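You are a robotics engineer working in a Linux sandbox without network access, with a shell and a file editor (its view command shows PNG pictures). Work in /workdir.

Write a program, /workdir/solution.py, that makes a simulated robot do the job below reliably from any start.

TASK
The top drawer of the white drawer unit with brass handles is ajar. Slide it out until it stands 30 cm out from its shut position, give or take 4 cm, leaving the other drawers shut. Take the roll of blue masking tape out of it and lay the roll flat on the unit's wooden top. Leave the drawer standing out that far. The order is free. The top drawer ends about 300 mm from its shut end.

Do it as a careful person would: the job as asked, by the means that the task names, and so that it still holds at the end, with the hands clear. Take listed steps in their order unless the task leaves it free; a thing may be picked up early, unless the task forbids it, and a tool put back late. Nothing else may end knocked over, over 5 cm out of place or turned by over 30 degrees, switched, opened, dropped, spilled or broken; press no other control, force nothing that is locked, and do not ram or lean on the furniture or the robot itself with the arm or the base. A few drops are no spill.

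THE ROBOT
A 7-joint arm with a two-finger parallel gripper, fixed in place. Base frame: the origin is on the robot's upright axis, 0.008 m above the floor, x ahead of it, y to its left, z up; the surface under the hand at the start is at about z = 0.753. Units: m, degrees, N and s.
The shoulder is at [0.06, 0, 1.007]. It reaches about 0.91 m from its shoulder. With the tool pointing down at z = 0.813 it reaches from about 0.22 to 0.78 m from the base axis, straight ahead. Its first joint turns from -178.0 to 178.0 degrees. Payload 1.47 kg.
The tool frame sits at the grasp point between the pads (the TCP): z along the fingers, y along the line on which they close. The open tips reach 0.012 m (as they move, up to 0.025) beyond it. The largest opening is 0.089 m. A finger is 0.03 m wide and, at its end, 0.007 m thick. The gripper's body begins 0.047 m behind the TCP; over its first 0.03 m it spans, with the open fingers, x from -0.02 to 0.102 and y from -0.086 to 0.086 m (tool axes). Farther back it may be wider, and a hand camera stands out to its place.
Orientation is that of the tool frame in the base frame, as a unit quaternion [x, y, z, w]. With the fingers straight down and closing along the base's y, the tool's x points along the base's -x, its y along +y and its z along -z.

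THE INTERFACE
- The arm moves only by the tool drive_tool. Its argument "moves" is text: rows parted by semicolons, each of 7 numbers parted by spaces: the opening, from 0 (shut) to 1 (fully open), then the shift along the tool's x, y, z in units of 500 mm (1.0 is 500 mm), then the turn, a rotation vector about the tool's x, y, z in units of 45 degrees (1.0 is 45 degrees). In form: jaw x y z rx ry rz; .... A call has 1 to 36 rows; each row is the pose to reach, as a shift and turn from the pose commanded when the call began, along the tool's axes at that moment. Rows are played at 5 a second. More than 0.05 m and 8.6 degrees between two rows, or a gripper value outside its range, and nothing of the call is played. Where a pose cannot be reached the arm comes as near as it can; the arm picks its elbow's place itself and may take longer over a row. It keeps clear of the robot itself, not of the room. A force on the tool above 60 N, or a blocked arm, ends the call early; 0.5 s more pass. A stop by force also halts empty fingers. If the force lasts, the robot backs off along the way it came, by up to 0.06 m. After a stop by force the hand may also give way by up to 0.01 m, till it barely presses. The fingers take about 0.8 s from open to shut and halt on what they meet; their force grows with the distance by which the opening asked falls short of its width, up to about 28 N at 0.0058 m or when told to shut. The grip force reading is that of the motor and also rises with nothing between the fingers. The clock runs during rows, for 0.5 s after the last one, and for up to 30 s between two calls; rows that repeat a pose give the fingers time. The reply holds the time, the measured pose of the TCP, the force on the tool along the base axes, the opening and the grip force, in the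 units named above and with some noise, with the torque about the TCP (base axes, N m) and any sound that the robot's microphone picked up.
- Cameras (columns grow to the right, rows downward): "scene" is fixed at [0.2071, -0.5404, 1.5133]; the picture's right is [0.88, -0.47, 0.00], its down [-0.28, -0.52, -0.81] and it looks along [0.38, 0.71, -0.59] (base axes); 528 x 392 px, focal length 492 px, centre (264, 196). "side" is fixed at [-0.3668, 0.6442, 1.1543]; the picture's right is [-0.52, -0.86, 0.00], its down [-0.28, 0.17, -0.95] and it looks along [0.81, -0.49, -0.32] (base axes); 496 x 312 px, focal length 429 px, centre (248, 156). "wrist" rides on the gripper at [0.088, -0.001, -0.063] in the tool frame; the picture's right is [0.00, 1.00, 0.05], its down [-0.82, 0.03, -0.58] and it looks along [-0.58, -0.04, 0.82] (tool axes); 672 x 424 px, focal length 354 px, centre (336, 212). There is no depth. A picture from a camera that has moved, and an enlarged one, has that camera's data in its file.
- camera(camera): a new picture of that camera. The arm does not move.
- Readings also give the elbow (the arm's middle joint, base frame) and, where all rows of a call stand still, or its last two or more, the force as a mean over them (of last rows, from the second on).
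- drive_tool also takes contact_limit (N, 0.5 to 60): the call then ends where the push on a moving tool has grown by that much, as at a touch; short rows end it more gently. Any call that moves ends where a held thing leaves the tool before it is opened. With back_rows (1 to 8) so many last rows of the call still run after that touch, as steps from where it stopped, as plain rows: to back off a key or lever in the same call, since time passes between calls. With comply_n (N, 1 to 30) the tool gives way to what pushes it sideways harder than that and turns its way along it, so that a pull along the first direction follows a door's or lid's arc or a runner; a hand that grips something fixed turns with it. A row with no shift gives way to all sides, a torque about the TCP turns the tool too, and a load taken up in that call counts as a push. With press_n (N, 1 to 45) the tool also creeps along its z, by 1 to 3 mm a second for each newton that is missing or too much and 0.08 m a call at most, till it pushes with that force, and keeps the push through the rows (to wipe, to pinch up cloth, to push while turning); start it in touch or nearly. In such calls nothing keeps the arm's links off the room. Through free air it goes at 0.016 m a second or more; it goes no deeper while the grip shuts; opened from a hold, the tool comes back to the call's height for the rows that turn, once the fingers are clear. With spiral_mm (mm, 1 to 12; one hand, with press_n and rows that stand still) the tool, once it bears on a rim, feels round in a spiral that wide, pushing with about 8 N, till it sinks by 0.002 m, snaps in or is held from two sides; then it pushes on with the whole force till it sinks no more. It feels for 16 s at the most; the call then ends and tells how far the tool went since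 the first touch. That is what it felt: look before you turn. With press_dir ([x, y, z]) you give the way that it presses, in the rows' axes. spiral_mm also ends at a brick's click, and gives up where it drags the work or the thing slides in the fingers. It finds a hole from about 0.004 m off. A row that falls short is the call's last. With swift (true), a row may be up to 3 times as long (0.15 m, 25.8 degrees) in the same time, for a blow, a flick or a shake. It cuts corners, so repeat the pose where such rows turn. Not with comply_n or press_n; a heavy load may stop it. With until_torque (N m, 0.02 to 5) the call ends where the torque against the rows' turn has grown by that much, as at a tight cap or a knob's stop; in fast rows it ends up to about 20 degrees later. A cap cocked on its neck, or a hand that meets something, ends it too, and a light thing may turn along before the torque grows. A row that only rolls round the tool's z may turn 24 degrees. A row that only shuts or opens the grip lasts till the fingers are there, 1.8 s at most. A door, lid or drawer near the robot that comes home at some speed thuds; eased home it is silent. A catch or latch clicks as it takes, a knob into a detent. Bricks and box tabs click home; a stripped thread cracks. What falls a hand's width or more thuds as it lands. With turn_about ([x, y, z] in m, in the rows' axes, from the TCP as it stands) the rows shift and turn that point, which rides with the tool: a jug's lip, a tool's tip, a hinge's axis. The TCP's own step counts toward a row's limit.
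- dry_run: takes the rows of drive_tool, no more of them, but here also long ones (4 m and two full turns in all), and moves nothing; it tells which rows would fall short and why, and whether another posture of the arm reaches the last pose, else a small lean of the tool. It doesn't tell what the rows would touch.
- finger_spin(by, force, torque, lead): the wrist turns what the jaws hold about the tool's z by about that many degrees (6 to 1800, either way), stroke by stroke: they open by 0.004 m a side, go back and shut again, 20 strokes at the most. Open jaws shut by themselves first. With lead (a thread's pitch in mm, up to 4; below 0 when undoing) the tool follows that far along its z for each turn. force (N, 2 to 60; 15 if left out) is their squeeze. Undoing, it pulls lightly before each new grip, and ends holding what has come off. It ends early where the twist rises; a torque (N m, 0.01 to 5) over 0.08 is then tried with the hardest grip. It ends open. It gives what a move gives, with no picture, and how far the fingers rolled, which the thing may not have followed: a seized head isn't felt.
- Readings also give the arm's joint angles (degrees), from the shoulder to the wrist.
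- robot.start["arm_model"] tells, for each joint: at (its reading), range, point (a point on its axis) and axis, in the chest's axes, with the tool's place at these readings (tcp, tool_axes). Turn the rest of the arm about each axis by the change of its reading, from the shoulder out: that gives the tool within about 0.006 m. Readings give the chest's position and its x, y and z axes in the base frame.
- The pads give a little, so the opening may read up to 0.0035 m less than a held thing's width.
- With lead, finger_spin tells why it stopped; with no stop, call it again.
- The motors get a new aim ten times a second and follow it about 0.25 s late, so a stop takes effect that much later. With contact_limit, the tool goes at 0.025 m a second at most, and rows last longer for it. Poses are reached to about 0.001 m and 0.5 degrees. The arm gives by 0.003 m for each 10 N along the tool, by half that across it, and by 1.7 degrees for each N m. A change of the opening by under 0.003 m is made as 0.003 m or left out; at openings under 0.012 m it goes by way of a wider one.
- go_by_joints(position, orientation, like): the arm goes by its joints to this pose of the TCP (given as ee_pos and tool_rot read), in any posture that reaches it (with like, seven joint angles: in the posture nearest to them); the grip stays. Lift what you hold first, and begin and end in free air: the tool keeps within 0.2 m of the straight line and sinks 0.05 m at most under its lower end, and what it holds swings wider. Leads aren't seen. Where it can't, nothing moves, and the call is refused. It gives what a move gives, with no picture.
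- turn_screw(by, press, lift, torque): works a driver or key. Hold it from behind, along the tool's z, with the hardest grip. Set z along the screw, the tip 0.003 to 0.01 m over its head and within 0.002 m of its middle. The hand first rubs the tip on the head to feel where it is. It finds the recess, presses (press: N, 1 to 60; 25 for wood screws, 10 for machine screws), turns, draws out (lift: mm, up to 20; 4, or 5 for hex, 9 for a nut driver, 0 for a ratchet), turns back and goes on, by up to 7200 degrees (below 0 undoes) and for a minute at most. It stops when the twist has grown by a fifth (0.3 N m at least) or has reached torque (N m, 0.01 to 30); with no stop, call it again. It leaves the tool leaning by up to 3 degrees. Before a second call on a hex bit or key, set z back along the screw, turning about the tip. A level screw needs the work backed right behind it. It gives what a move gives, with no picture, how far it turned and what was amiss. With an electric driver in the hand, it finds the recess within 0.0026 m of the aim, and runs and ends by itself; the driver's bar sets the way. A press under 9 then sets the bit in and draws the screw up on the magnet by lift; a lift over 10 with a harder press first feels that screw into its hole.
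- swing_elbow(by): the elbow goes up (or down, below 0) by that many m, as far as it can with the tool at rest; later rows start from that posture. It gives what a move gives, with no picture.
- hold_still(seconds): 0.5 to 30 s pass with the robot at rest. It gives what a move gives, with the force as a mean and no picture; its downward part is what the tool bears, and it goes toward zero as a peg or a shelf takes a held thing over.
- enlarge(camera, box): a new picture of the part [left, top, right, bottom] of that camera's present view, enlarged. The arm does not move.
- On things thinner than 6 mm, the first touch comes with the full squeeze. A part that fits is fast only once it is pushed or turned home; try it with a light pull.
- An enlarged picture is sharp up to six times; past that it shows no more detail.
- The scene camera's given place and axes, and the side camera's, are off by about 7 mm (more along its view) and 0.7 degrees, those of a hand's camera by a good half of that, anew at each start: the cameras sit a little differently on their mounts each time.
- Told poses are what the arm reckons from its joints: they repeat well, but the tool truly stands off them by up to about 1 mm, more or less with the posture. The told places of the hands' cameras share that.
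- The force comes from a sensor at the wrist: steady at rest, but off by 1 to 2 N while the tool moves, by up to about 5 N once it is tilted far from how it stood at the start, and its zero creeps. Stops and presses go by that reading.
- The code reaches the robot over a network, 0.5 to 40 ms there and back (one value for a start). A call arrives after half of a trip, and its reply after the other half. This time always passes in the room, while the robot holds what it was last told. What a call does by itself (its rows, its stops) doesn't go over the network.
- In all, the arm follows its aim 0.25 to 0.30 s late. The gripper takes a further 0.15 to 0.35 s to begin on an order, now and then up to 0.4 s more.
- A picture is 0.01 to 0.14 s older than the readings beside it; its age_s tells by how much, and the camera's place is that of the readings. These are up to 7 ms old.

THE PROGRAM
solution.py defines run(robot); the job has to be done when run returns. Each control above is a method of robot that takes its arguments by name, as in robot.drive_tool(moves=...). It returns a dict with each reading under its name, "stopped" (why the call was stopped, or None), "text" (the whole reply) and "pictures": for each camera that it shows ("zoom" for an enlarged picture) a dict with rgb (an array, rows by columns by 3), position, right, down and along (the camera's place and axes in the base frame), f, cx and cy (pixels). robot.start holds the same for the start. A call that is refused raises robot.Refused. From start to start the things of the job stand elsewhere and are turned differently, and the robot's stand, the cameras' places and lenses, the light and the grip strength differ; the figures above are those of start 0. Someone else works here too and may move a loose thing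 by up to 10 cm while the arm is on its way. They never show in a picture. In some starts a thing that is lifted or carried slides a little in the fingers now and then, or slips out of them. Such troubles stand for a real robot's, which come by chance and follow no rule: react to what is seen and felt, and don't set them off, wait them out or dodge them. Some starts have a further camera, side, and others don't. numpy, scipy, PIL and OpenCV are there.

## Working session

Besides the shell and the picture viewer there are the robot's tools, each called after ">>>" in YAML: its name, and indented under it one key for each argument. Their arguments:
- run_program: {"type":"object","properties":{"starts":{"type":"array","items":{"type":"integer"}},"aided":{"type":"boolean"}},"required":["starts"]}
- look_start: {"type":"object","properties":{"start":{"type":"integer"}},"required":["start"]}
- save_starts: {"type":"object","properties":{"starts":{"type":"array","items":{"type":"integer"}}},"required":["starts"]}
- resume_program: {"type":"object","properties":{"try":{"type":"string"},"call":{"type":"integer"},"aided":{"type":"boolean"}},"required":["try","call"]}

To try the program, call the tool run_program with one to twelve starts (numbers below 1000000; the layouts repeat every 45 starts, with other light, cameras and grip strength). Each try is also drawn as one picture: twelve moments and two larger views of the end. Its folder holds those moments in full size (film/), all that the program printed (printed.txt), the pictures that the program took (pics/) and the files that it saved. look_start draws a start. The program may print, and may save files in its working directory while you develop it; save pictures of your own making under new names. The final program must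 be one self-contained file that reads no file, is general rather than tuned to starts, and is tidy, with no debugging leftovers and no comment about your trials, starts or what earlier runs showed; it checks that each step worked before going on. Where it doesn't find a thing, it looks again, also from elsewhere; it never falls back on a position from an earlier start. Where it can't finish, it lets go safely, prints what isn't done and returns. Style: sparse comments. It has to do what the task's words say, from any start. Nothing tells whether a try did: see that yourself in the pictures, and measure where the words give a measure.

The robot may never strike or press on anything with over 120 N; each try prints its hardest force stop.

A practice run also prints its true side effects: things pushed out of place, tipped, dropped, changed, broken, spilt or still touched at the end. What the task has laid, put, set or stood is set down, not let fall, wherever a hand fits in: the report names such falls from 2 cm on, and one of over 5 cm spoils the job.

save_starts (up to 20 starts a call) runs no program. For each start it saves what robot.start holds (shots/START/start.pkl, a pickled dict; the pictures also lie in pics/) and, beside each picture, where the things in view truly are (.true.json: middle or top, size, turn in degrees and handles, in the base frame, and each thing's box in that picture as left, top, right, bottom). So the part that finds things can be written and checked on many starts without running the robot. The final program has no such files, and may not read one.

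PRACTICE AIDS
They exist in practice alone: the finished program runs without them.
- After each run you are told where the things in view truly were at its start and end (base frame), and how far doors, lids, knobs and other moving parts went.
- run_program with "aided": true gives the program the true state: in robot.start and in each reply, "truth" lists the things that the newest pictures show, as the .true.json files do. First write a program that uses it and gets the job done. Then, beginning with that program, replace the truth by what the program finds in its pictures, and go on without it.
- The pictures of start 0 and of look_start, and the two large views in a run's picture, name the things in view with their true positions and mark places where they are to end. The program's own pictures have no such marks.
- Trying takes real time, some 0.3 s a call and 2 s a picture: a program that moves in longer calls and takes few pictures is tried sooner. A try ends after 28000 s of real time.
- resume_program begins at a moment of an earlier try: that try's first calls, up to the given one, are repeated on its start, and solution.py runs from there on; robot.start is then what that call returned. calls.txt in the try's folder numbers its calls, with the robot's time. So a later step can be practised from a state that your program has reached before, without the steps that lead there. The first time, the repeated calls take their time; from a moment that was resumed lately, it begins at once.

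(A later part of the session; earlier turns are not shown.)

```bash
cd /workdir && cat src/e_arm.py src/f_job.py trace.py
```

```text
def subdivide(poses, step, turn):
    out = []
    for (p0, r0), (p1, r1) in zip(poses, poses[1:]):
        vector = Rotation.from_matrix(r0.T @ r1).as_rotvec()
        count = int(max(np.linalg.norm(p1 - p0) / step, np.degrees(np.linalg.norm(vector)) / turn)) + 1
        for t in np.arange(1, count + 1) / count:
            out.append((p0 + t * (p1 - p0), r0 @ Rotation.from_rotvec(t * vector).as_matrix()))
    return out


class Arm:
    """Moves and kinematics in the base frame. A pose is (TCP position, tool axes)."""

    def __init__(self, robot):
        self.robot, self.reply = robot, robot.start
        self.opening = JAW_MAX
        model, chest = robot.start["arm_model"], np.array(robot.start["chest position"])
        self.rest, self.limits = np.array(model["at"]), np.array(model["range"])
        self.pivots, self.spindles = chest + model["point"], np.array(model["axis"])
        self.rest_pose = chest + model["tcp"], np.array(model["tool_axes"]).T
        self.shoulder = self.pivots[0]

    @property
    def pose(self):
        return np.array(self.reply["ee_pos"]), Rotation.from_quat(self.reply["tool_rot"]).as_matrix()

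    @property
    def joints(self):
        return np.array(self.reply["joint angles"])

    @property
    def width(self):
        return self.reply["grip_width"]

    def follow(self, poses, step=0.04, turn=7.0, **options):
        """Drive through the poses; False if the move was stopped on the way."""
        poses = subdivide([self.pose] + list(poses), step, turn)
        for first in range(0, len(poses), 36):
            position, axes = self.pose
            rows = [[self.opening / JAW_MAX, *(axes.T @ (p - position) / 0.5),
                     *(Rotation.from_matrix(axes.T @ r).as_rotvec(degrees=True) / 45)]
                    for p, r in poses[first:first + 36]]
            moves = "; ".join(" ".join(f"{value:.5f}" for value in row) for row in rows)
            self.reply = self.robot.drive_tool(moves=moves, **options)
            if self.reply["stopped"]:
                return False
        return True

    def grip(self, opening):
        self.opening = min(opening, JAW_MAX)
        self.follow([self.pose] * 2)

    def look(self):
        self.reply = self.robot.hold_still(seconds=0.5)
        picture = self.robot.camera(camera="wrist")["pictures"]["wrist"]
        return View(picture, *self.pose, self.width)

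    def raise_elbow(self):
        try:
            self.reply = self.robot.swing_elbow(by=0.2)
        except self.robot.Refused:
            pass

    def unwind_to(self, pose):
        """Reach a pose in free air with the elbow up and the wrist unwound."""
        bearing = np.degrees(np.arctan2(*(pose[0] - self.shoulder)[1::-1]))
        for _ in range(2):
            try:
                self.reply = self.robot.go_by_joints(
                    position=pose[0].tolist(), orientation=Rotation.from_matrix(pose[1]).as_quat().tolist(),
                    like=[float(bearing), -30, 0, 110, 0, 60, 0])
                return not self.reply["stopped"]
            except self.robot.Refused:
                position, axes = self.pose
                if not self.follow([(position, axes @ turn_z(-np.radians(self.joints[6])))]):
                    return False
                self.raise_elbow()
        return self.follow([pose])

    def chain(self, joints):
        turns = Rotation.from_rotvec(self.spindles * np.radians(joints - self.rest)[:, None]).as_matrix()
        rotation, shift, pivots, spindles = np.eye(3), np.zeros(3), [], []
        for pivot, spindle, turn in zip(self.pivots, self.spindles, turns):
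            pivots.append(rotation @ pivot + shift)
            spindles.append(rotation @ spindle)
            rotation = rotation @ turn
            shift = pivots[-1] - rotation @ pivot
        return rotation @ self.rest_pose[0] + shift, rotation @ self.rest_pose[1], np.array(pivots), np.array(spindles)

    def rehearse(self, poses, joints):
        """The joints after following the poses, or None if the arm would be strained."""
        for goal, goal_axes in subdivide([self.chain(joints)[:2]] + list(poses), 0.03, 6.0):
            for _ in range(3):
                position, axes, pivots, spindles = self.chain(joints)
                error = np.r_[4 * (goal - position), Rotation.from_matrix(goal_axes @ axes.T).as_rotvec()]
                jacobian = np.hstack([4 * np.cross(spindles, position - pivots), spindles]).T
                damped = jacobian @ jacobian.T + 1e-3 * np.eye(6)
                joints = joints + np.degrees(jacobian.T @ np.linalg.solve(damped, error))
            slack = np.minimum(joints - self.limits[:, 0], self.limits[:, 1] - joints)
            if np.linalg.norm(error) > 0.005 or slack.min() < 12 or joints[5] < 8 or pivots[3, 2] < self.shoulder[2]:
                return None
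        return joints


class Job:
    def __init__(self, robot):
        self.arm = Arm(robot)
        position, axes = self.arm.pose
        view = View(robot.start["pictures"]["wrist"], position, axes, self.arm.width)
        self.camera = axes.T @ (view.position - position), axes.T @ view.axes
        self.fit = self.white = self.top = self.floor = self.opening = self.radius = None
        self.views, self.bad_spots = [], []
        self.widest = 0.42
        self.roll_laid = self.drawer_set = False

    def to_base(self, pose):
        turn = turn_z(self.fit[3])
        return self.fit[:3] + turn @ pose[0], turn @ pose[1]

    def to_unit(self, point):
        return turn_z(self.fit[3]).T @ (point - self.fit[:3])

    @property
    def pose(self):
        position, axes = self.arm.pose
        return self.to_unit(position), turn_z(self.fit[3]).T @ axes

    @property
    def corner(self):
        position, axes = self.pose
        return position + axes @ CORNER

    def planner(self):
        return Planner(self.camera, self.to_unit(self.arm.shoulder), self.opening, self.top, self.floor)

    def move(self, *poses, **options):
        return self.arm.follow([self.to_base(pose) for pose in poses], **options)

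    def feel(self, *poses, limit=4.0, step=0.005):
        """Move slowly; True if the way was free."""
        return self.move(*poses, step=step, turn=3.0, contact_limit=limit)

    def travel(self, pose):
        """Go to a pose in free air, passing above the things on the top."""
        here = self.pose
        way = [shifted(end, max(0.0, 0.12 - end[0][2]) * UP) for end in (here, pose)] + [pose]
        if not self.move(*way):
            raise Failure("the arm met something on its way")
        if abs(self.arm.joints[2]) > 45:
            self.arm.raise_elbow()

    def look_from(self, position, heading, lean):
        self.travel((np.array(position, float), attitude(heading, lean)))
        return self.arm.look()

    def find_unit(self):
        arm, views, score = self.arm, [], 0.0
        first = 25 if arm.pose[0][1] > 0 else -25
        for bearing in (first, 0, -first, -2 * first, 2 * first):
            pose = arm.shoulder + turn_z(np.radians(bearing)) @ (0.37, 0, 0.15), attitude(bearing, 42)
            if not (arm.follow([pose]) if views else arm.unwind_to(pose)):
                raise Failure("the arm met something while looking for the drawer unit")
            views.append(arm.look())
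            score, fit = search_unit(views, arm.shoulder)
            if score > 3.4:
                break
        if score < 2.6:
            raise Failure("the drawer unit wasn't found")
        self.fit = fit
        for place in (((-0.06, 0, 0.3), 0, 35), *TOP_VIEWS, ((0, 0, 0.2), 90, 10)):
            self.views.append(self.look_from(*place))
            self.fit, agreement = refine_unit(self.views, self.fit)
        if agreement < 0.5:
            raise Failure("the drawer unit's edges weren't made out")
        panel = grid([PANEL_SHUT - self.fit[10]], np.arange(-0.2, 0.2, 0.01), PANEL_TOP)
        self.white = np.nanmedian(self.views[0].read(panel, self.fit)[0], axis=0)
        self.opening = self.fit[10]
        self.top = map_top(self.views, self.fit)

    def feel_height(self):
        """Touch the panel's upper face, since the pictures leave the height a few millimetres in doubt."""
        pose = self.planner().panel_pose(self.opening)
        self.arm.opening = 0.0
        self.travel(shifted(pose, 0.045 * UP))
        self.views.append(self.arm.look())
        if self.feel(pose, limit=3.0, step=0.002):
            raise Failure("the drawer's front wasn't where it was seen")
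        height = self.arm.pose[0][2] - TIP - PANEL_TOP
        self.move(shifted(self.pose, 0.015 * UP))
        self.fit, _ = refine_unit(self.views, self.fit, height)
        self.opening = self.fit[10]
        self.top = map_top(self.views[:-1], self.fit)

    def take_panel(self):
        for _ in range(3):
            pose = self.planner().panel_pose(self.opening)
            gap = self.opening - PANEL_SHUT - PANEL_THICK / 2
            self.arm.opening = float(np.clip(gap + 0.008, 0.028, 0.07))
            above = shifted(pose, 0.035 * UP)
            if np.linalg.norm(above[0] - self.pose[0]) > 0.03:
                self.travel(above)
            self.arm.grip(self.arm.opening)
            if self.feel(above, pose, limit=5.0):
                opened = self.arm.opening
                self.arm.grip(0.0)
                if abs(self.arm.width - PANEL_THICK) < 0.005:
                    return
                self.arm.grip(opened)
            self.look_at_drawer()
        raise Failure("the drawer's front couldn't be gripped")

    def slide_drawer(self, target):
        """Slide the drawer by its front; the robot's own stand may stop it short."""
        self.take_panel()
        position, axes = self.pose

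        def at(opening):
            return np.array([PANEL_SHUT - opening, *position[1:]]), axes

        free = True
        if target < self.opening or self.opening < 0.24:
            free = self.move(at(target if target < self.opening else 0.25), step=0.012)
        if free and target > self.opening:
            free = self.feel(at(target), limit=10.0)
            if not free and PANEL_SHUT - self.pose[0][0] < GOAL - 0.03:
                free = self.feel(at(target), limit=45.0)
            if not free:
                self.move(shifted(self.pose, (0.001, 0, 0)))
                self.widest = PANEL_SHUT - self.pose[0][0]
        self.opening = PANEL_SHUT - self.pose[0][0]
        self.arm.grip(0.04)
        self.move(shifted(self.pose, 0.05 * UP))

    def look_at_drawer(self):
        view = self.look_from((-self.opening / 2, 0.02, 0.22), 90, 22)
        seen = measure_opening(view, self.fit, self.opening)
        if seen is not None and abs(seen - self.opening) > 0.005:
            self.opening = seen
        return view, seen

    def spot_roll(self, views, level, near=None):
        return find_roll(views, self.fit, self.white, self.opening, level, self.radius, near)

    def locate_roll(self):
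        """Look into the drawer, under the top and on the top."""
        views = [self.look_at_drawer()[0]]
        roll, _ = self.spot_roll(views, FLOOR)
        if roll is None or roll[0] > -0.03:
            views.append(self.look_from((-0.16, 0, 0.06), 170, -25))
            self.travel((np.array([-0.15, 0, 0.12]), attitude(80)))
        else:
            views.append(self.look_from((roll[0], np.clip(roll[1], -0.05, 0.05), 0.12), 110, 5))
        roll, quality = self.spot_roll(views, FLOOR)
        if roll is None:
            views = [self.look_from(*place) for place in (((0, 0, 0.3), 0, 35), *TOP_VIEWS)]
            roll, _ = self.spot_roll(views, 0.0)
            return None if roll is None else self.inspect_top(roll)
        if self.radius is None and quality > 0.7 and roll[0] < 0.05:
            self.radius = roll[3]
        if abs(roll[2] - FLOOR) < 0.007:
            roll[2] = FLOOR
        self.floor = map_floor(views, self.fit, self.opening, roll)
        return roll

    def inspect_top(self, place):
        """The roll near a place on the top, seen from two sides."""
        x, y = min(place[0], 0.29), np.clip(place[1], -0.1, 0.06)
        views = [self.look_from((x - 0.05, y + aside, 0.2), 10, 40) for aside in (-0.08, 0.08)]
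        return self.spot_roll(views, 0.0, place)[0]

    def lies_well(self, roll):
        inside = min(roll[0], TOP_HALF - abs(roll[1])) - roll[3]
        return abs(roll[2]) < 0.005 and inside > -0.018 and self.top.distance(roll[:3] * (1, 1, 0)) > roll[3] - 0.006

    def choose_transfer(self, roll):
        planner, reached = self.planner(), {}
        for grasp, spot, heading in planner.transfers(roll, self.bad_spots)[:240]:
            pose = pinch_pose(roll, *grasp)
            way_in = [shifted(pose, shift) for shift in planner.way_out(roll, pose)[::-1]] + [pose]
            if grasp not in reached:
                way = [shifted(way_in[0], max(0.0, 0.12 - way_in[0][0][2]) * UP)] + way_in
                reached[grasp] = self.arm.rehearse(map(self.to_base, way), self.arm.joints)
            if reached[grasp] is not None:
                way = planner.carry(roll, grasp, spot, heading) + [pinch_pose(spot, heading, *grasp[1:])]
                if self.arm.rehearse(map(self.to_base, way), reached[grasp]) is not None:
                    return way_in, way, spot
        return None

    def draw_out(self, roll):
        """Rest the shut fingertips on a roll that lies too deep to pinch, and draw it forward."""
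        plan = self.planner().drag(roll)
        if plan is None:
            raise Failure("the roll lies too far back in the drawer to be reached")
        heading, way = plan
        entry = np.array([min(way[0, 0] - 0.04, -0.04), way[0, 1], way[0, 2] + 0.015])
        swung = np.array([-0.07, 0.0, 0.12]), attitude(-25, 50)
        self.arm.opening = 0.0
        self.travel(swung)
        self.travel(reach_pose(entry + 0.02 * UP, heading))
        inward = [np.array([x, way[0, 1], way[0, 2] + np.interp(x, (0.0, 0.05), (0.008, 0.003))])
                  for x in np.linspace(entry[0], way[0, 0], 25)]
        self.feel(*(reach_pose(corner, heading) for corner in inward), limit=3.0)
        self.feel(shifted(self.pose, (-0.001, 0, way[0, 2] - 0.006 - self.corner[2])), limit=3.0, step=0.002)
        start = self.corner
        outward = [np.array([x, y, start[2]]) for x, y, _ in way if x < start[0]]
        if outward:
            self.move(*(reach_pose(corner, heading) for corner in outward), step=0.01,
                      press_n=3.5, press_dir=(-self.pose[1][2]).tolist())
        end = self.corner * (1, 1, 0) + (0, 0, way[0, 2] + 0.01)
        self.feel(reach_pose(end, heading), reach_pose(np.array([min(end[0], -0.04), end[1], end[2] + 0.015]), heading), limit=8.0)
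        self.travel(swung)

    def pick(self, roll, way_in):
        self.arm.opening = PINCH_OPENING
        self.travel(shifted(way_in[0], 0.04 * UP))
        again, _ = find_roll([self.arm.look()], self.fit, self.white, self.opening, roll[2], roll[3])
        if again is None or np.linalg.norm(again[:2] - roll[:2]) > 0.008:
            return False
        self.feel(*way_in)
        if np.linalg.norm(self.pose[0] - way_in[-1][0]) < 0.008:
            self.arm.grip(0.0)
            if 0.014 < self.arm.width < 0.036:
                return True
            self.arm.grip(PINCH_OPENING)
        self.feel(*(pose for pose in way_in[-2::-1] if pose[0][0] < self.pose[0][0] or pose is way_in[0]), limit=15.0)
        return False

    def lay(self, way, spot):
        """Carry the roll over and set it down; False if it was lost on the way."""
        if not self.move(*way[:-1], step=0.02, turn=5.0) or self.arm.width < 0.012:
            if self.arm.width >= 0.012:
                self.set_down()
            return False
        self.feel(shifted(way[-1], -0.008 * UP), limit=3.0, step=0.004)
        if self.arm.width >= 0.012 and self.pose[0][2] > way[-1][0][2] + 0.004:
            self.feel(way[-1], limit=10.0, step=0.003)
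        self.let_go()
        return True

    def set_down(self):
        self.feel(shifted(self.pose, (FLOOR - self.corner[2]) * UP))
        self.let_go()

    def let_go(self):
        self.arm.grip(max(self.arm.width + 0.016, 0.04))
        self.feel(shifted(self.pose, -0.045 * self.pose[1][:, 2]), limit=15.0)

    def move_roll(self):
        for _ in range(12):
            roll = self.locate_roll()
            in_drawer = roll is None or roll[2] < RAIL_BOTTOM
            if not in_drawer and self.lies_well(roll):
                self.roll_laid = True
                return
            depth = 0.15 if roll is None else roll[0]
            if in_drawer and depth > -0.025 and self.opening < self.widest - 0.008:
                self.slide_drawer(min(self.opening + depth + 0.075, self.widest + 0.003))
                continue
            if roll is None:
                raise Failure("the roll of tape wasn't found")
            plan = self.choose_transfer(roll)
            if plan is None:
                if not in_drawer or depth < -0.06:
                    raise Failure("there is no safe way to take the roll and lay it down")
                self.draw_out(roll)
                continue
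            way_in, way, spot = plan
            if self.pick(roll, way_in) and self.lay(way, spot):
                laid = self.inspect_top(spot)
                if laid is not None and self.lies_well(laid):
                    self.roll_laid = True
                    return
                self.bad_spots.append(spot)
        raise Failure("the roll didn't come to lie flat on the top")

    def set_drawer(self):
        for attempt in range(4):
            target = min(GOAL, self.widest - 0.004)
            _, seen = self.look_at_drawer()
            if abs(self.opening - target) < 0.01 and (seen is not None or attempt):
                break
            self.slide_drawer(target)
        self.drawer_set = abs(self.opening - GOAL) < 0.035

    def withdraw(self):
        if self.arm.opening == 0.0 and self.arm.width > 0.012:
            self.set_down()
        if self.fit is not None:
            if self.corner[2] < 0 and self.corner[0] > -0.03:
                self.feel(shifted(self.pose, (-0.03 - self.corner[0], 0, 0)), limit=15.0)
            self.move(shifted(self.pose, max(0.0, 0.2 - self.pose[0][2]) * UP))


def run(robot):
    job = Job(robot)
    stages = ((job.find_unit, job.feel_height, lambda: job.slide_drawer(GOAL), job.move_roll),
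              (job.withdraw, job.set_drawer), (job.withdraw,))
    for stage in stages:
        try:
            for step in stage:
                step()
        except (Failure, robot.Refused) as trouble:
            print(f"Stopped: {trouble}")
            if job.top is None:
                break
    if not job.roll_laid:
        print("Not done: the roll of tape doesn't lie flat on the unit's top.")
    if not job.drawer_set:
        print("Not done: the top drawer doesn't stand 30 cm out.")
    if job.roll_laid and job.drawer_set:
        print(f"Done: the roll lies on the top and the drawer stands {100 * job.opening:.0f} cm out.")


# ---- dev tracing
import functools, pickle, time
np.set_printoptions(precision=3, suppress=True, linewidth=200)
_L = open('log.txt', 'w'); _J = []; _V = []
def _log(*a): print(*a, file=_L, flush=True)
def _wrap(cls, name, after):
    f = getattr(cls, name)
    def g(s, *a, **k):
        t = time.process_time(); r = f(s, *a, **k); after(s, a, k, r, time.process_time() - t); return r
    setattr(cls, name, g)
def _follow(s, a, k, r, t):
    j = _J[0]; R = s.reply
    p = j.pose[0] if j.fit is not None else s.pose[0]
    miss = np.linalg.norm(s.pose[0] - a[0][-1][0])
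    _log('   ', R['clock'], p, 'miss %.0f' % (miss * 1000), np.round(R['joint angles']).astype(int), 'F', R['force'], 'w', R['grip_width'], k.get('contact_limit', ''), (R['stopped'] or '')[8:60], 'SHORT' if 'reach' in R['text'] else '')
def _look(s, a, k, r, t):
    _V.append((s.pose, s.width)); _log('  pic', len(_V)); j = _J[0]
    pickle.dump(dict(V=_V, fit=j.fit, white=j.white, camera=j.camera), open('state.pkl', 'wb'))
_wrap(Job, '__init__', lambda s, a, k, r, t: _J.append(s))
_wrap(Arm, 'follow', _follow); _wrap(Arm, 'look', _look)
for _n in 'find_unit feel_height slide_drawer locate_roll inspect_top lies_well draw_out pick lay set_drawer'.split():
    _wrap(Job, _n, lambda s, a, k, r, t, n=_n: _log(n, r, 'opening %.3f' % s.opening, s.fit if n in ('find_unit', 'feel_height') else ''))
_wrap(Job, 'look_at_drawer', lambda s, a, k, r, t: _log(' seen opening', r[1]))
def _ang(R): return int(round(np.degrees(np.arctan2(R[1, 0], R[0, 0])))), int(round(np.degrees(np.arcsin(R[2, 0]))))
_wrap(Job, 'choose_transfer', lambda s, a, k, r, t: _log('plan', r and (_ang(r[0][-1][1]), _ang(r[1][-1][1]), r[2], 'h %.3f' % (r[1][-2][0][2] - r[1][-1][0][2])), '%.1fs' % t))
_wrap(Planner, 'drag', lambda s, a, k, r, t: _log('dragplan', r and (r[0], r[1][0], r[1][-1])))
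def _fn(name, fmt):
    f = globals()[name]
    def g(*a, **k):
        r = f(*a, **k); _log(' ' + name, fmt(r)); return r
    globals()[name] = g
_fn('search_unit', lambda r: (round(float(r[0]), 2), r[1][:4])); _fn('refine_unit', lambda r: (r[0][:4], round(float(r[1]), 2))); _fn('find_roll', lambda r: (r[0], round(float(r[1]), 2)))
```

```bash
cd /workdir && ls runs | tail -5 && ls runs/022_start4 && cat runs/022_start4/log.txt && cat kin.py && python3 -c "
import pickle
s=pickle.load(open('shots/4/start.pkl','rb'));print(s['arm_model'])"
```

```text
020_start28
020_start67
020_start7
021_start4
022_start4
calls.txt
film
film.png
log.txt
pics
printed.txt
solution.py
state.pkl
  pic 1
 search_unit (4.64, array([ 0.476,  0.223,  0.777, -0.026]))
    7.2 [-0.06  -0.     0.299] miss 1 [ -9 -44  41 140  13  45  26] F [0.1, -0.2, 0.1] w 0.0889   
  pic 2
 refine_unit (array([ 0.473,  0.219,  0.788, -0.023]), 0.92)
    10.4 [0.121 0.08  0.27 ] miss 1 [-38  11  74 111 -44  38  53] F [-0.5, -0.7, 0.2] w 0.0889   
  pic 3
 refine_unit (array([ 0.474,  0.238,  0.759, -0.02 ]), 0.95)
    14.4 [ 0.21 -0.09  0.25] miss 1 [-41  20  60 110 -53  32  53] F [-0.1, -0.4, 0.3] w 0.0889   
  pic 4
 refine_unit (array([ 0.475,  0.238,  0.759, -0.018]), 0.94)
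    20.2 [-0.    -0.001  0.201] miss 1 [-62  30  97 121 -26  59 -42] F [0.3, 0.1, -0.1] w 0.0889   
  pic 5
 refine_unit (array([ 0.478,  0.24 ,  0.76 , -0.017]), 0.92)
find_unit None opening 0.059 [ 0.478  0.24   0.76  -0.017 -0.003 -0.002 -0.     0.001 -0.004 -0.004  0.059]
    25.9 [-0.045  0.059  0.029] miss 2 [-88 -31 126 124  37  44 -76] F [0.1, 0.1, 0.2] w 0.0   
  pic 6
    31.2 [-0.045  0.06   0.012] miss 27 [-116  -23  156  126   16   35  -62] F [-0.1, -0.2, 0.7] w 0.0 3.0 in row 12: the force on the tool changed by as much  
    32.0 [-0.045  0.059  0.026] miss 1 [-112  -21  151  126   17   37  -62] F [0.1, 0.2, 0.0] w 0.0   
 refine_unit (array([ 0.48 ,  0.239,  0.769, -0.017]), 0.88)
feel_height None opening 0.059 [ 0.48   0.239  0.769 -0.017 -0.002 -0.003 -0.008  0.002 -0.003 -0.004  0.059]
    33.9 [-0.046  0.061  0.018] miss 0 [-112  -21  151  126   17   37  -62] F [0.1, 0.0, 0.1] w 0.0431   
    36.2 [-0.045  0.06  -0.015] miss 0 [-114  -26  153  126   22   33  -66] F [0.2, 0.0, 0.1] w 0.0431 5.0  
    37.7 [-0.045  0.06  -0.015] miss 0 [-114  -26  153  126   22   33  -66] F [-1.1, 0.5, 1.9] w 0.018   
    41.5 [-0.233  0.06  -0.015] miss 2 [-88  -8 148 153  11  21 -38] F [3.3, -2.3, -0.1] w 0.018   
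    44.2 [-0.282  0.06  -0.015] miss 3 [-81  -4 148 157   6  20 -27] F [10.6, -3.1, 0.0] w 0.018 10.0  
    46.1 [-0.282  0.06  -0.015] miss 0 [-81  -4 148 157   6  20 -27] F [0.1, 0.2, 0.1] w 0.04   
    47.1 [-0.286  0.06   0.036] miss 4 [-81   9 145 156 -10  31 -16] F [0.0, 0.2, 0.0] w 0.04   
slide_drawer None opening 0.297 
    49.4 [-0.148  0.021  0.219] miss 2 [-93  42 134 145 -17  51 -34] F [0.3, 0.1, 0.1] w 0.04   
  pic 7
 seen opening 0.29511533597993655
 find_roll (array([-0.054,  0.004, -0.105,  0.059]), 0.83)
    53.7 [-0.053  0.004  0.12 ] miss 1 [-112    0  144  131    6   48  -81] F [0.2, 0.3, 0.0] w 0.04   
  pic 8
 find_roll (array([-0.055,  0.005, -0.103,  0.059]), 0.85)
locate_roll [-0.055  0.005 -0.105  0.059] opening 0.297 
plan ((80, 20), (90, 20), array([0.166, 0.06 , 0.   , 0.059]), 'h 0.090') 0.8s
    59.8 [-0.121 -0.002 -0.003] miss 1 [ -93   -9  134  151   74   20 -107] F [0.2, 0.4, 0.0] w 0.0449   
  pic 9
 find_roll (array([-0.054,  0.005, -0.105,  0.059]), 0.89)
    66.3 [-0.099  0.008 -0.072] miss 1 [-102  -30  143  140   97   28 -125] F [0.4, 0.0, 0.4] w 0.0449 4.0  
    67.9 [-0.099  0.009 -0.072] miss 0 [-102  -30  143  140   97   28 -125] F [0.4, 0.4, 0.5] w 0.022   
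pick True opening 0.297 
    77.3 [0.122 0.055 0.122] miss 1 [-124  -34  138   95   48   60  -94] F [0.1, 0.3, -1.0] w 0.022   
    82.9 [0.122 0.055 0.033] miss 8 [-127  -41  143   97   56   53 -101] F [0.2, 0.0, 0.5] w 0.022 3.0 in row 25: the force on the tool changed by as much  
    85.0 [0.121 0.056 0.032] miss 1 [-127  -41  143   98   56   52 -101] F [0.2, 0.3, 0.0] w 0.0405   
    87.3 [0.121 0.039 0.074] miss 1 [-125  -37  140   99   52   56 -100] F [0.5, 0.3, 0.2] w 0.0405 15.0  
lay True opening 0.297 
    90.8 [ 0.117 -0.02   0.2  ] miss 1 [-74 -25  98 128  46  13 -17] F [0.3, 0.0, 0.5] w 0.0405   
  pic 10
    95.4 [0.115 0.14  0.2  ] miss 1 [-93 -27 126 111   1  17  34] F [0.0, -0.4, 0.2] w 0.0405   
  pic 11
 find_roll (array([0.171, 0.06 , 0.002, 0.059]), 0.86)
inspect_top [0.171 0.06  0.002 0.059] opening 0.297 
lies_well True opening 0.297 
    98.9 [0.116 0.14  0.2  ] miss 0 [-119  -19  154  109  -32   21   56] F [0.1, -0.3, 0.3] w 0.0405   
    102.2 [-0.149  0.019  0.221] miss 1 [-103   38  143  146   -8   50  -42] F [0.5, 0.4, 0.1] w 0.0405   
  pic 12
 seen opening 0.29511533597993655
set_drawer None opening 0.297 
    105.1 [-0.148  0.019  0.221] miss 0 [-121   32  159  146    7   50  -54] F [0.3, 0.1, 0.2] w 0.0405   
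import numpy as np
from scipy.spatial.transform import Rotation as Rot
from scipy.optimize import least_squares
class Kin:
    def __init__(s,start):
        m=start['arm_model']; s.q0=np.array(m['at']); s.lim=np.array(m['range']); c=np.array(start['chest position'])
        s.pt=np.array(m['point'])+c; s.ax=np.array(m['axis']); s.ax/=np.linalg.norm(s.ax,axis=1)[:,None]; s.tcp=np.array(m['tcp'])+c; s.R0=np.array(m['tool_axes']).T
    def fk(s,q):
        R=np.eye(3); t=np.zeros(3); pts=[]
        Rs=Rot.from_rotvec(s.ax*np.radians(q-s.q0)[:,None]).as_matrix()
        for i in range(7):
            pts.append(R@s.pt[i]+t)
            t=t+R@(s.pt[i]-Rs[i]@s.pt[i]); R=R@Rs[i]
        return R@s.tcp+t,R@s.R0,np.array(pts)
    def ik(s,p,R,q,sw=0):
        def f(q):
            a,B,P=s.fk(q); d=P[4]-P[0]; n=np.cross([0,0,1],d); n/=np.linalg.norm(n)
            return np.r_[(a-p)*10,Rot.from_matrix(B@R.T).as_rotvec(),((P[3]-P[0])@n-sw)]
        r=least_squares(f,q); return r.x,np.linalg.norm(r.fun)
def down(yaw, tilt=0): return Rot.from_euler('ZY',[yaw,-tilt],degrees=True).as_matrix()@np.diag([1.,-1,-1])
{'at': [53.63, -17.53, 0.97, 124.63, 0.18, 72.87, -125.5], 'range': [[-175.0, 175.0], [-116.0, 118.0], [-175.0, 175.0], [-3.0, 181.0], [-175.0, 175.0], [-95.0, 178.0], [-175.0, 175.0]], 'point': [[0.06, 0.0, 0.0], [0.06, 0.0, 0.0], [0.0077, -0.0711, 0.2794], [0.0366, -0.0302, 0.2952], [0.2398, 0.2549, 0.2686], [0.2398, 0.2549, 0.2686], [0.2841, 0.3167, 0.1716]], 'axis': [[0.0, 0.0, 1.0], [-0.8052, 0.593, 0.0], [-0.1786, -0.2426, 0.9536], [-0.8147, 0.5799, -0.0051], [0.5555, 0.7778, -0.294], [-0.8142, 0.5806, -0.0021], [0.002, -0.0008, -1.0]], 'slides': [False, False, False, False, False, False, False], 'tcp': [0.2844, 0.3166, 0.0218], 'tool_axes': [[-1.0, -0.0001, -0.002], [-0.0001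, 1.0, -0.0008], [0.002, -0.0008, -1.0]]}
```

```bash
cd /workdir && ls runs | tr '\n' ' '; for d in runs/008_* runs/010_*; do echo $d; grep -i -E "pull|stopp" $d/printed.txt | cut -c1-170 | head -4; done | head -70; head -c 1500 runs/022_start4/calls.txt
```

```text
003_start6 004_start6 005_start1 005_start6 006_start6 007_start6 008_start45 008_start48 008_start49 008_start50 008_start52 008_start54 008_start55 008_start62 009_start0 009_start3 009_start9 010_start53 010_start56 010_start57 010_start58 010_start59 010_start61 010_start63 010_start64 010_start65 011_start3 012_start3 013_start3 013_start48 013_start93 014_start3 015_start3 016_start3 017_start3 018_start3 019_start3 020_start0 020_start12 020_start18 020_start24 020_start26 020_start28 020_start67 020_start7 021_start4 022_start4 runs/008_start45
runs/008_start48
runs/008_start49
runs/008_start50
runs/008_start52
runs/008_start54
runs/008_start55
runs/008_start62
runs/010_start53
runs/010_start56
runs/010_start57
runs/010_start58
runs/010_start59
runs/010_start61
runs/010_start63
runs/010_start64
runs/010_start65
1 2.7 s go_by_joints
2 3.8 s hold_still
3 3.8 s camera
4 7.2 s drive_tool
5 8.2 s hold_still
6 8.2 s camera
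7 10.4 s drive_tool
8 11.2 s swing_elbow
9 12.2 s hold_still
10 12.2 s camera
11 14.4 s drive_tool
12 15.4 s swing_elbow
13 16.4 s hold_still
14 16.4 s camera
15 20.2 s drive_tool
16 21.5 s swing_elbow
17 22.5 s hold_still
18 22.5 s camera
19 25.9 s drive_tool
20 27.4 s swing_elbow
21 28.4 s hold_still
22 28.4 s camera
23 31.2 s drive_tool
24 32.0 s drive_tool
25 33.9 s drive_tool
26 36.2 s drive_tool
27 37.7 s drive_tool
28 41.5 s drive_tool
29 44.2 s drive_tool
30 46.1 s drive_tool
31 47.1 s drive_tool
32 49.4 s drive_tool
33 50.8 s swing_elbow
34 51.8 s hold_still
35 51.8 s camera
36 53.7 s drive_tool
37 54.6 s swing_elbow
38 55.6 s hold_still
39 55.6 s camera
40 59.8 s drive_tool
41 60.6 s swing_elbow
42 61.6 s hold_still
43 61.6 s camera
44 66.3 s drive_tool
45 67.9 s drive_tool
46 76.4 s drive_tool
47 77.3 s drive_tool
48 82.9 s drive_tool
49 85.0 s drive_tool
50 87.3 s drive_tool
51 90.8 s drive_tool
52 92.5 s swing_elbow
53 93.5 s hold_still
54 93.5 s camera
55 95.4 s drive_tool
56 96.7 s swing_elbow
57 97.8 s hold_still
58 97.8 s camera
59 98.9 s drive_tool
60 102.2 s drive_tool
61 103.3 s swing_elbow
62 104.3 s hold_still
63 104.3 s camera
64 105.1 s drive_tool
```

View /workdir/runs/022_start4/film.png

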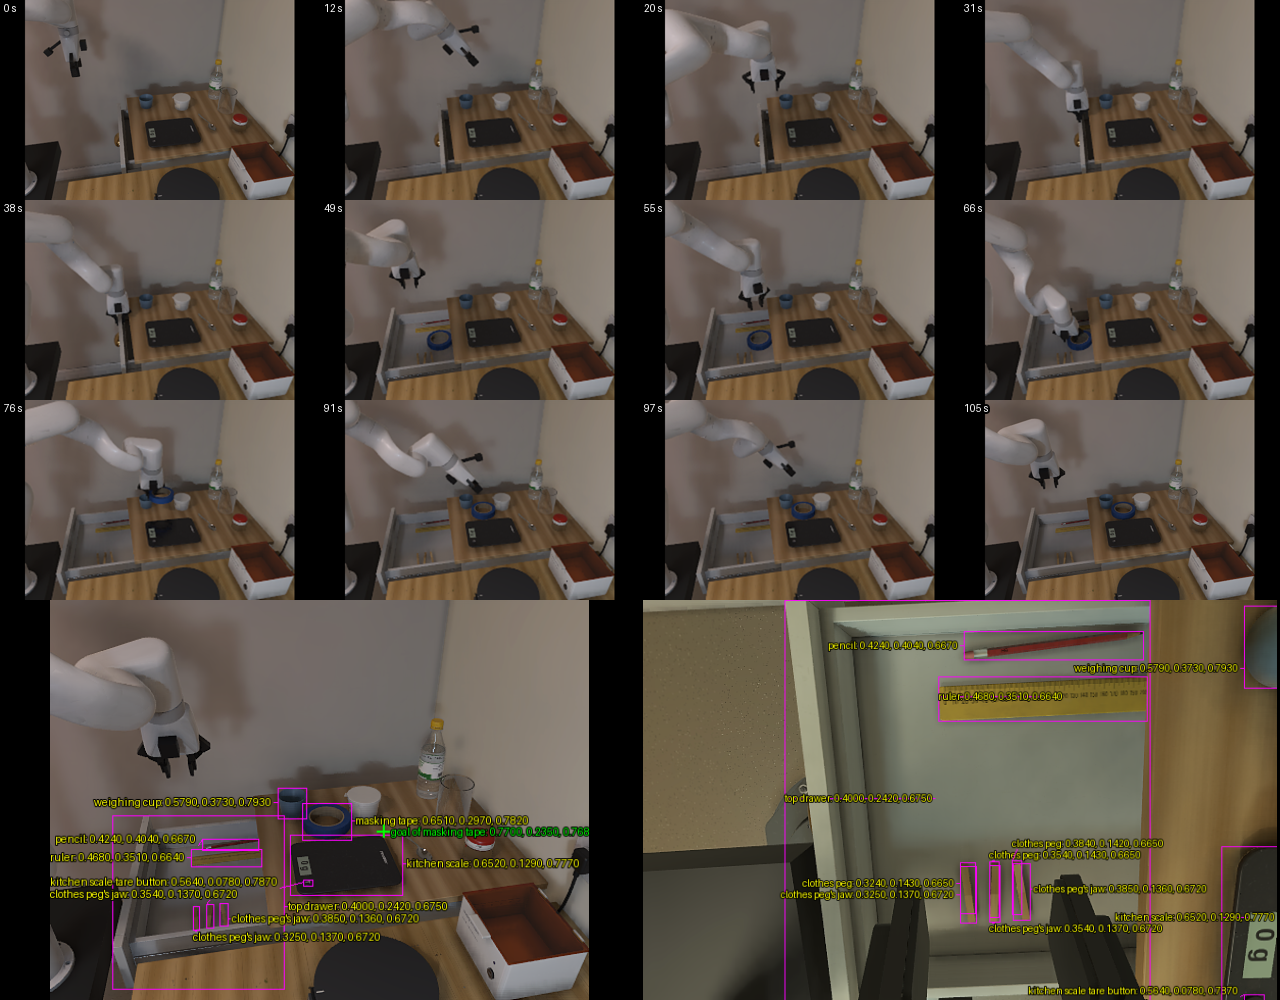

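```bash
cd /workdir && ls runs/010_start53 runs/009_start0; for d in runs/009_start0 runs/009_start3 runs/010_start53 runs/010_start56 runs/010_start57 runs/010_start58 runs/010_start61; do echo $d; cat $d/log.txt 2>/dev/null | cut -c1-200 | sed -n 5,14p; done | head -90
```

```text
runs/009_start0:
calls.txt
film
film.png
log.txt
pics
printed.txt
solution.py
truth.json

runs/010_start53:
calls.txt
film
film.png
log.txt
pics
printed.txt
solution.py
truth.json
runs/009_start0
go [0.478 0.372 0.753] 14.1 [0.477, 0.371, 0.7526] F [0.0, 0.0, -0.1] g 0.0444 0.0 [17.1, 37.9, 26.9, 106.4, -25.4, 41.5, -25.9] elb 1.2092 None []
go [0.477 0.371 0.753] 15.6 [0.4774, 0.3709, 0.7526] F [0.3, -0.3, 0.0] g 0.018 27.7 [17.2, 37.9, 26.9, 106.4, -25.4, 41.4, -25.8] elb 1.2092 None []
go [0.245 0.396 0.753] 20.2 [0.2434, 0.3945, 0.7529] F [-0.4, -3.0, -0.2] g 0.018 28.0 [29.5, 21.1, 33.6, 135.2, -24.2, 29.3, -1.5] elb 1.2648 None []
go [0.076 0.413 0.753] 23.0 [0.2014, 0.3988, 0.7526] F [0.6, -2.0, -0.2] g 0.018 28.0 [33.4, 19.6, 34.8, 137.7, -24.2, 28.4, 4.1] elb 1.269 stopped in row 11: the force on the tool changed by as much 
go [0.201 0.399 0.753] 24.4 [0.2014, 0.4008, 0.7548] F [0.0, 0.1, -0.2] g 0.0448 0.0 [32.9, 19.6, 35.4, 137.4, -23.3, 28.6, 3.2] elb 1.2692 None []
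go [0.201 0.401 0.905] 25.7 [0.2011, 0.4006, 0.9047] F [-0.2, 0.2, -0.1] g 0.0448 0.1 [24.4, -5.7, 45.4, 132.2, 5.5, 51.9, -18.0] elb 1.3019 None []
go [0.318 0.318 0.851] 27.7 [0.318, 0.3184, 0.8513] F [0.2, 1.0, -1.2] g 0.0888 0.1 [5.1, -14.3, 48.8, 159.8, -16.2, 5.4, -16.2] elb 1.2989 None []
runs/009_start3
go [0.406 0.433 0.767] 10.2 [0.4066, 0.4325, 0.7664] F [-0.1, 0.1, 0.1] g 0.0445 0.1 [52.9, 32.1, -1.8, 108.3, 1.4, 39.7, -43.7] elb 1.227 None []
go [0.407 0.432 0.766] 12.1 [0.4066, 0.4323, 0.7662] F [0.4, 0.3, 0.8] g 0.0179 27.7 [52.9, 32.1, -1.7, 108.3, 1.3, 39.7, -44.0] elb 1.227 None []
go [0.173 0.415 0.767] 16.6 [0.172, 0.4138, 0.7662] F [0.1, -7.1, 0.0] g 0.0179 28.1 [71.9, 14.3, 2.9, 137.4, -1.7, 28.6, -18.2] elb 1.2779 None []
go [0.004 0.402 0.767] 18.5 [0.1529, 0.4124, 0.766] F [1.1, -1.4, 1.7] g 0.0179 27.5 [73.4, 13.5, 3.8, 138.6, -2.5, 28.3, -15.1] elb 1.2801 stopped in row 7: the force on the tool changed by as much a
go [0.153 0.412 0.766] 19.8 [0.1529, 0.4124, 0.7661] F [0.1, 0.3, 0.3] g 0.0448 0.2 [73.4, 13.5, 3.8, 138.6, -2.5, 28.3, -15.1] elb 1.2801 None []
go [0.153 0.412 0.916] 21.2 [0.1531, 0.4124, 0.9159] F [0.1, 0.1, 0.1] g 0.0448 0.0 [71.3, -5.2, 5.9, 131.5, 0.8, 53.9, -17.8] elb 1.304 None []
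go [0.258 0.352 0.865] 22.6 [0.2585, 0.3517, 0.8658] F [0.1, -0.2, 0.2] g 0.0888 0.0 [50.8, -13.6, 8.3, 158.9, -38.9, 11.2, -1.3] elb 1.304 None []
runs/010_start53
go [0.726 0.191 0.989] 11.9 [0.7257, 0.192, 0.9882] F [-0.1, 0.2, 0.0] g 0.0888 0.1 [13.5, 20.9, 3.2, 102.7, -35.8, 19.2, 45.5] elb 1.262 None []
go [0.485 0.289 0.969] 16.1 [0.4861, 0.2901, 0.9679] F [-0.2, 0.2, 0.0] g 0.0888 0.0 [-7.0, 5.9, 39.4, 113.1, 5.3, 56.8, -60.7] elb 1.2941 None []
go [0.439 0.349 0.799] 17.8 [0.4383, 0.3488, 0.7982] F [0.0, 0.1, -0.1] g 0.0449 0.0 [11.5, 26.5, 32.7, 116.8, -20.7, 42.7, -33.2] elb 1.249 None []
go [0.439 0.349 0.751] 20.5 [0.4391, 0.3495, 0.7518] F [0.0, -0.1, -0.1] g 0.0449 0.0 [14.5, 31.9, 28.8, 117.5, -25.8, 36.2, -29.6] elb 1.2308 None []
go [0.439 0.35  0.752] 21.8 [0.4394, 0.3494, 0.7516] F [0.5, -0.7, -0.3] g 0.0179 27.9 [14.4, 32.0, 28.8, 117.4, -25.8, 36.2, -29.7] elb 1.2308 None []
go [0.189 0.348 0.751] 26.6 [0.1879, 0.3475, 0.7516] F [-0.6, 3.1, 0.0] g 0.0179 28.3 [26.1, 11.8, 40.2, 149.5, -20.3, 22.2, -5.7] elb 1.2861 None []
go [0.129 0.347 0.751] 28.6 [0.1682, 0.3475, 0.7515] F [0.5, 2.2, -0.3] g 0.0179 28.0 [27.9, 10.9, 41.4, 150.7, -19.8, 21.9, -3.1] elb 1.2869 stopped in row 7: the force on the tool changed by as much
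go [0.168 0.348 0.752] 29.7 [0.1683, 0.3476, 0.7515] F [-0.2, 0.0, -0.2] g 0.0449 0.0 [27.5, 11.1, 41.8, 150.4, -19.0, 22.4, -3.9] elb 1.287 None []
go [0.168 0.348 0.831] 30.7 [0.1682, 0.3481, 0.8323] F [0.2, 0.3, 0.1] g 0.0449 0.0 [23.5, -9.7, 50.2, 148.7, 11.9, 38.4, -26.5] elb 1.301 None []
go [0.325 0.289 0.829] 33.7 [0.3251, 0.2879, 0.8286] F [-0.4, -0.1, -0.1] g 0.0888 0.2 [13.2, -5.8, 40.9, 151.3, -41.7, 28.3, -80.1] elb 1.303 None []
runs/010_start56
go [0.777 0.134 0.995] 11.6 [0.7788, 0.1353, 0.9959] F [0.0, 0.6, 0.2] g 0.0888 0.0 [-129.4, -36.8, 133.3, 92.5, 27.4, 21.4, 2.3] elb 1.2198 None []
go [0.547 0.254 0.975] 15.0 [0.547, 0.2533, 0.9741] F [-0.1, 0.3, 0.3] g 0.0888 0.1 [-128.8, -12.6, 150.5, 103.4, 16.9, 61.8, -70.1] elb 1.2829 None []
go [0.507 0.318 0.805] 16.6 [0.5071, 0.3187, 0.8044] F [0.0, -0.2, -0.1] g 0.0444 0.1 [-117.7, -30.5, 150.5, 108.6, 20.4, 46.0, -63.1] elb 1.236 None []
go [0.507 0.318 0.757] 19.0 [0.5054, 0.3173, 0.7568] F [-0.1, 0.0, 0.2] g 0.0444 0.1 [-118.9, -35.8, 152.4, 109.4, 24.7, 40.6, -66.1] elb 1.2171 None []
go [0.505 0.317 0.757] 20.4 [0.5065, 0.3183, 0.7572] F [2.0, 1.1, 0.0] g 0.0179 27.7 [-118.8, -35.9, 152.4, 109.3, 24.8, 40.5, -66.1] elb 1.2169 None []
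go [0.216 0.343 0.757] 26.0 [0.2159, 0.3435, 0.757] F [2.7, 0.8, -1.5] g 0.0179 27.8 [-83.1, -10.0, 150.6, 148.2, 12.4, 23.3, -28.5] elb 1.2881 None []
go [0.156 0.349 0.757] 28.0 [0.1936, 0.3456, 0.757] F [0.8, -0.1, 0.0] g 0.0179 27.6 [-79.2, -9.0, 150.0, 149.6, 11.4, 22.8, -24.4] elb 1.289 stopped in row 8: the force on the tool changed by as much
go [0.194 0.346 0.757] 29.4 [0.1938, 0.3455, 0.759] F [0.2, -0.1, -0.4] g 0.0449 0.0 [-79.6, -8.7, 150.1, 149.2, 12.0, 24.1, -25.2] elb 1.2901 None []
go [0.194 0.346 0.839] 30.3 [0.1935, 0.3453, 0.8384] F [-0.2, 0.1, -0.3] g 0.0449 0.1 [-75.4, 8.0, 143.9, 147.7, -7.7, 38.9, -10.0] elb 1.303 None []
go [0.388 0.268 0.835] 33.3 [0.3876, 0.2684, 0.836] F [0.1, -0.2, 0.0] g 0.0883 0.0 [-78.6, 0.6, 124.0, 145.0, -46.9, 31.4, -80.0] elb 1.2998 None []
runs/010_start57
go [ 0.604 -0.419  0.991] 11.9 [0.6041, -0.4182, 0.9916] F [0.0, -1.1, 0.8] g 0.0888 0.0 [-42.4, 19.3, 5.0, 105.3, -34.0, 16.4, 40.7] elb 1.2661 None []
go [ 0.523 -0.172  0.971] 16.1 [0.5213, -0.1735, 0.9713] F [0.0, -0.2, 0.3] g 0.0888 0.1 [-61.8, 1.4, 37.7, 116.4, 9.8, 58.5, -69.7] elb 1.2991 None []
go [ 0.538 -0.098  0.801] 17.8 [0.5366, -0.0981, 0.8011] F [-0.1, 0.0, -0.5] g 0.0448 0.0 [-44.1, 21.4, 33.2, 123.4, -18.2, 40.3, -39.4] elb 1.264 None []
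go [ 0.538 -0.098  0.753] 20.4 [0.5385, -0.0985, 0.753] F [0.0, -0.6, 0.0] g 0.0448 0.1 [-42.4, 28.3, 30.4, 123.4, -24.8, 34.3, -35.0] elb 1.2431 None []
go [ 0.538 -0.098  0.753] 22.0 [0.5393, -0.0985, 0.753] F [1.9, -1.3, -0.2] g 0.0179 27.9 [-42.3, 28.4, 30.3, 123.3, -24.8, 34.2, -34.7] elb 1.2431 None []
go [0.401 0.061 0.753] 26.2 [0.4023, 0.0611, 0.7535] F [7.9, 1.7, -0.3] g 0.0179 27.8 [-35.6, 7.3, 42.9, 154.4, -13.7, 20.2, -20.6] elb 1.2929 None []
go [0.362 0.107 0.753] 28.6 [0.3817, 0.0855, 0.7531] F [3.9, 2.4, -0.1] g 0.0179 28.3 [-33.4, 4.4, 46.2, 157.6, -9.5, 18.8, -18.8] elb 1.296 stopped in row 9: the force on the tool changed by as much 
go [0.382 0.086 0.753] 30.2 [0.3816, 0.0855, 0.7531] F [0.1, -0.4, -0.2] g 0.0448 0.1 [-33.4, 4.5, 46.1, 157.6, -9.6, 18.8, -18.7] elb 1.296 None []
go [0.382 0.086 0.833] 31.1 [0.381, 0.0847, 0.8336] F [-0.1, -0.3, -0.4] g 0.0448 0.0 [-29.1, -17.4, 45.9, 154.1, 19.0, 40.4, -41.1] elb 1.2981 None []
go [ 0.419 -0.051  0.831] 34.1 [0.418, -0.051, 0.8309] F [-0.1, -1.0, 0.0] g 0.0888 0.2 [-41.4, -15.1, 41.3, 159.5, -32.2, 22.4, -91.9] elb 1.3002 None []
runs/010_start58
go [ 0.603 -0.419  1.005] 12.7 [0.6038, -0.4188, 1.0061] F [-0.4, 0.1, 0.4] g 0.0888 0.2 [-5.9, 21.1, -33.3, 106.3, 8.6, 14.6, 6.7] elb 1.2649 None []
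go [ 0.513 -0.175  0.985] 16.0 [0.5129, -0.1748, 0.9848] F [-0.2, 0.4, -0.1] g 0.0888 0.1 [-11.6, -0.7, -13.3, 116.1, 10.3, 60.9, -72.6] elb 1.3009 None []
go [ 0.526 -0.1    0.815] 17.6 [0.5259, -0.1006, 0.8152] F [-0.2, 0.3, 0.5] g 0.0448 0.0 [-4.3, 14.7, -8.0, 125.9, 3.2, 40.0, -56.9] elb 1.2768 None []
go [ 0.526 -0.1    0.767] 20.1 [0.5265, -0.1002, 0.7666] F [-0.1, 0.2, 0.3] g 0.0448 0.1 [-5.0, 21.0, -7.0, 127.0, 4.5, 32.2, -58.3] elb 1.2618 None []
go [ 0.526 -0.1    0.767] 21.5 [0.5269, -0.1005, 0.7665] F [2.2, -1.1, 0.2] g 0.018 27.7 [-5.0, 21.1, -7.0, 126.9, 4.5, 32.2, -58.1] elb 1.2618 None []
go [0.381 0.057 0.767] 25.6 [0.3815, 0.0566, 0.7665] F [3.3, -1.5, 0.0] g 0.018 28.0 [9.7, -0.9, 0.3, 158.8, -0.6, 21.7, -32.1] elb 1.3011 None []
go [0.341 0.101 0.767] 27.2 [0.3742, 0.0643, 0.7664] F [0.4, -0.9, 1.7] g 0.018 27.4 [10.4, -1.8, 1.2, 159.9, -0.5, 21.5, -30.6] elb 1.3019 stopped in row 5: the force on the tool changed by as much a
go [0.374 0.064 0.766] 28.5 [0.3742, 0.0642, 0.7664] F [0.2, -0.2, 0.1] g 0.0448 0.0 [10.5, -1.7, 1.1, 159.6, 0.6, 22.1, -31.6] elb 1.3011 None []
go [0.374 0.064 0.846] 29.5 [0.3746, 0.0651, 0.8468] F [-0.3, 0.2, 0.0] g 0.0448 0.0 [10.5, -17.5, 1.4, 156.7, 0.3, 40.6, -31.2] elb 1.3021 None []
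go [ 0.405 -0.057  0.845] 32.5 [0.4044, -0.0571, 0.8449] F [-0.2, 0.3, 0.4] g 0.0888 0.1 [2.1, -17.1, -5.5, 160.8, -48.0, 30.0, -85.0] elb 1.3019 None []
runs/010_start61
go [0.789 0.111 1.002] 12.3 [0.7883, 0.1115, 1.0019] F [0.5, -0.1, -0.1] g 0.0888 0.1 [22.2, 28.6, -15.0, 91.6, -10.8, 20.4, 24.5] elb 1.2399 None []
go [0.557 0.229 0.982] 16.5 [0.5579, 0.2286, 0.9819] F [0.2, 0.2, 0.2] g 0.0888 0.1 [4.1, 11.3, 18.6, 102.8, 6.2, 61.8, -65.7] elb 1.2849 None []
go [0.516 0.292 0.812] 18.2 [0.5155, 0.2913, 0.8111] F [-0.1, 0.1, -0.3] g 0.0448 0.1 [17.1, 26.0, 16.9, 110.9, -10.9, 44.6, -45.6] elb 1.248 None []
go [0.516 0.292 0.764] 20.6 [0.5151, 0.2924, 0.7645] F [-0.3, -0.3, -0.1] g 0.0448 0.0 [17.9, 31.4, 15.7, 111.5, -12.8, 38.8, -44.4] elb 1.2313 None []
go [0.515 0.292 0.764] 22.5 [0.5149, 0.2926, 0.7645] F [-0.3, -0.6, 0.6] g 0.0179 28.2 [17.9, 31.3, 15.7, 111.5, -12.8, 38.8, -44.3] elb 1.2313 None []
go [0.23  0.314 0.764] 27.8 [0.2306, 0.3134, 0.765] F [-0.1, -2.1, 1.6] g 0.0179 28.3 [31.4, 4.8, 29.1, 152.6, -5.9, 23.2, -19.9] elb 1.2951 None []
go [0.171 0.319 0.764] 30.2 [0.2, 0.3154, 0.7647] F [0.5, -0.6, 0.4] g 0.0179 27.9 [33.8, 2.9, 31.5, 154.8, -4.5, 22.6, -16.2] elb 1.2968 stopped in row 10: the force on the tool changed by as much as
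go [0.2   0.315 0.765] 31.4 [0.2006, 0.3166, 0.7639] F [0.3, -0.5, 0.3] g 0.0448 0.1 [33.6, 3.4, 31.5, 154.5, -3.9, 22.6, -17.0] elb 1.297 None []
go [0.201 0.317 0.844] 32.3 [0.2002, 0.3177, 0.8453] F [0.2, 0.0, 0.5] g 0.0448 0.0 [35.4, -13.7, 31.7, 151.6, 10.8, 40.5, -27.5] elb 1.3018 None []
go [0.397 0.241 0.842] 35.2 [0.397, 0.2396, 0.841] F [0.2, -0.2, -0.1] g 0.0888 0.0 [21.1, -4.0, 19.5, 148.6, -44.3, 27.8, -86.4] elb 1.3031 None []
```

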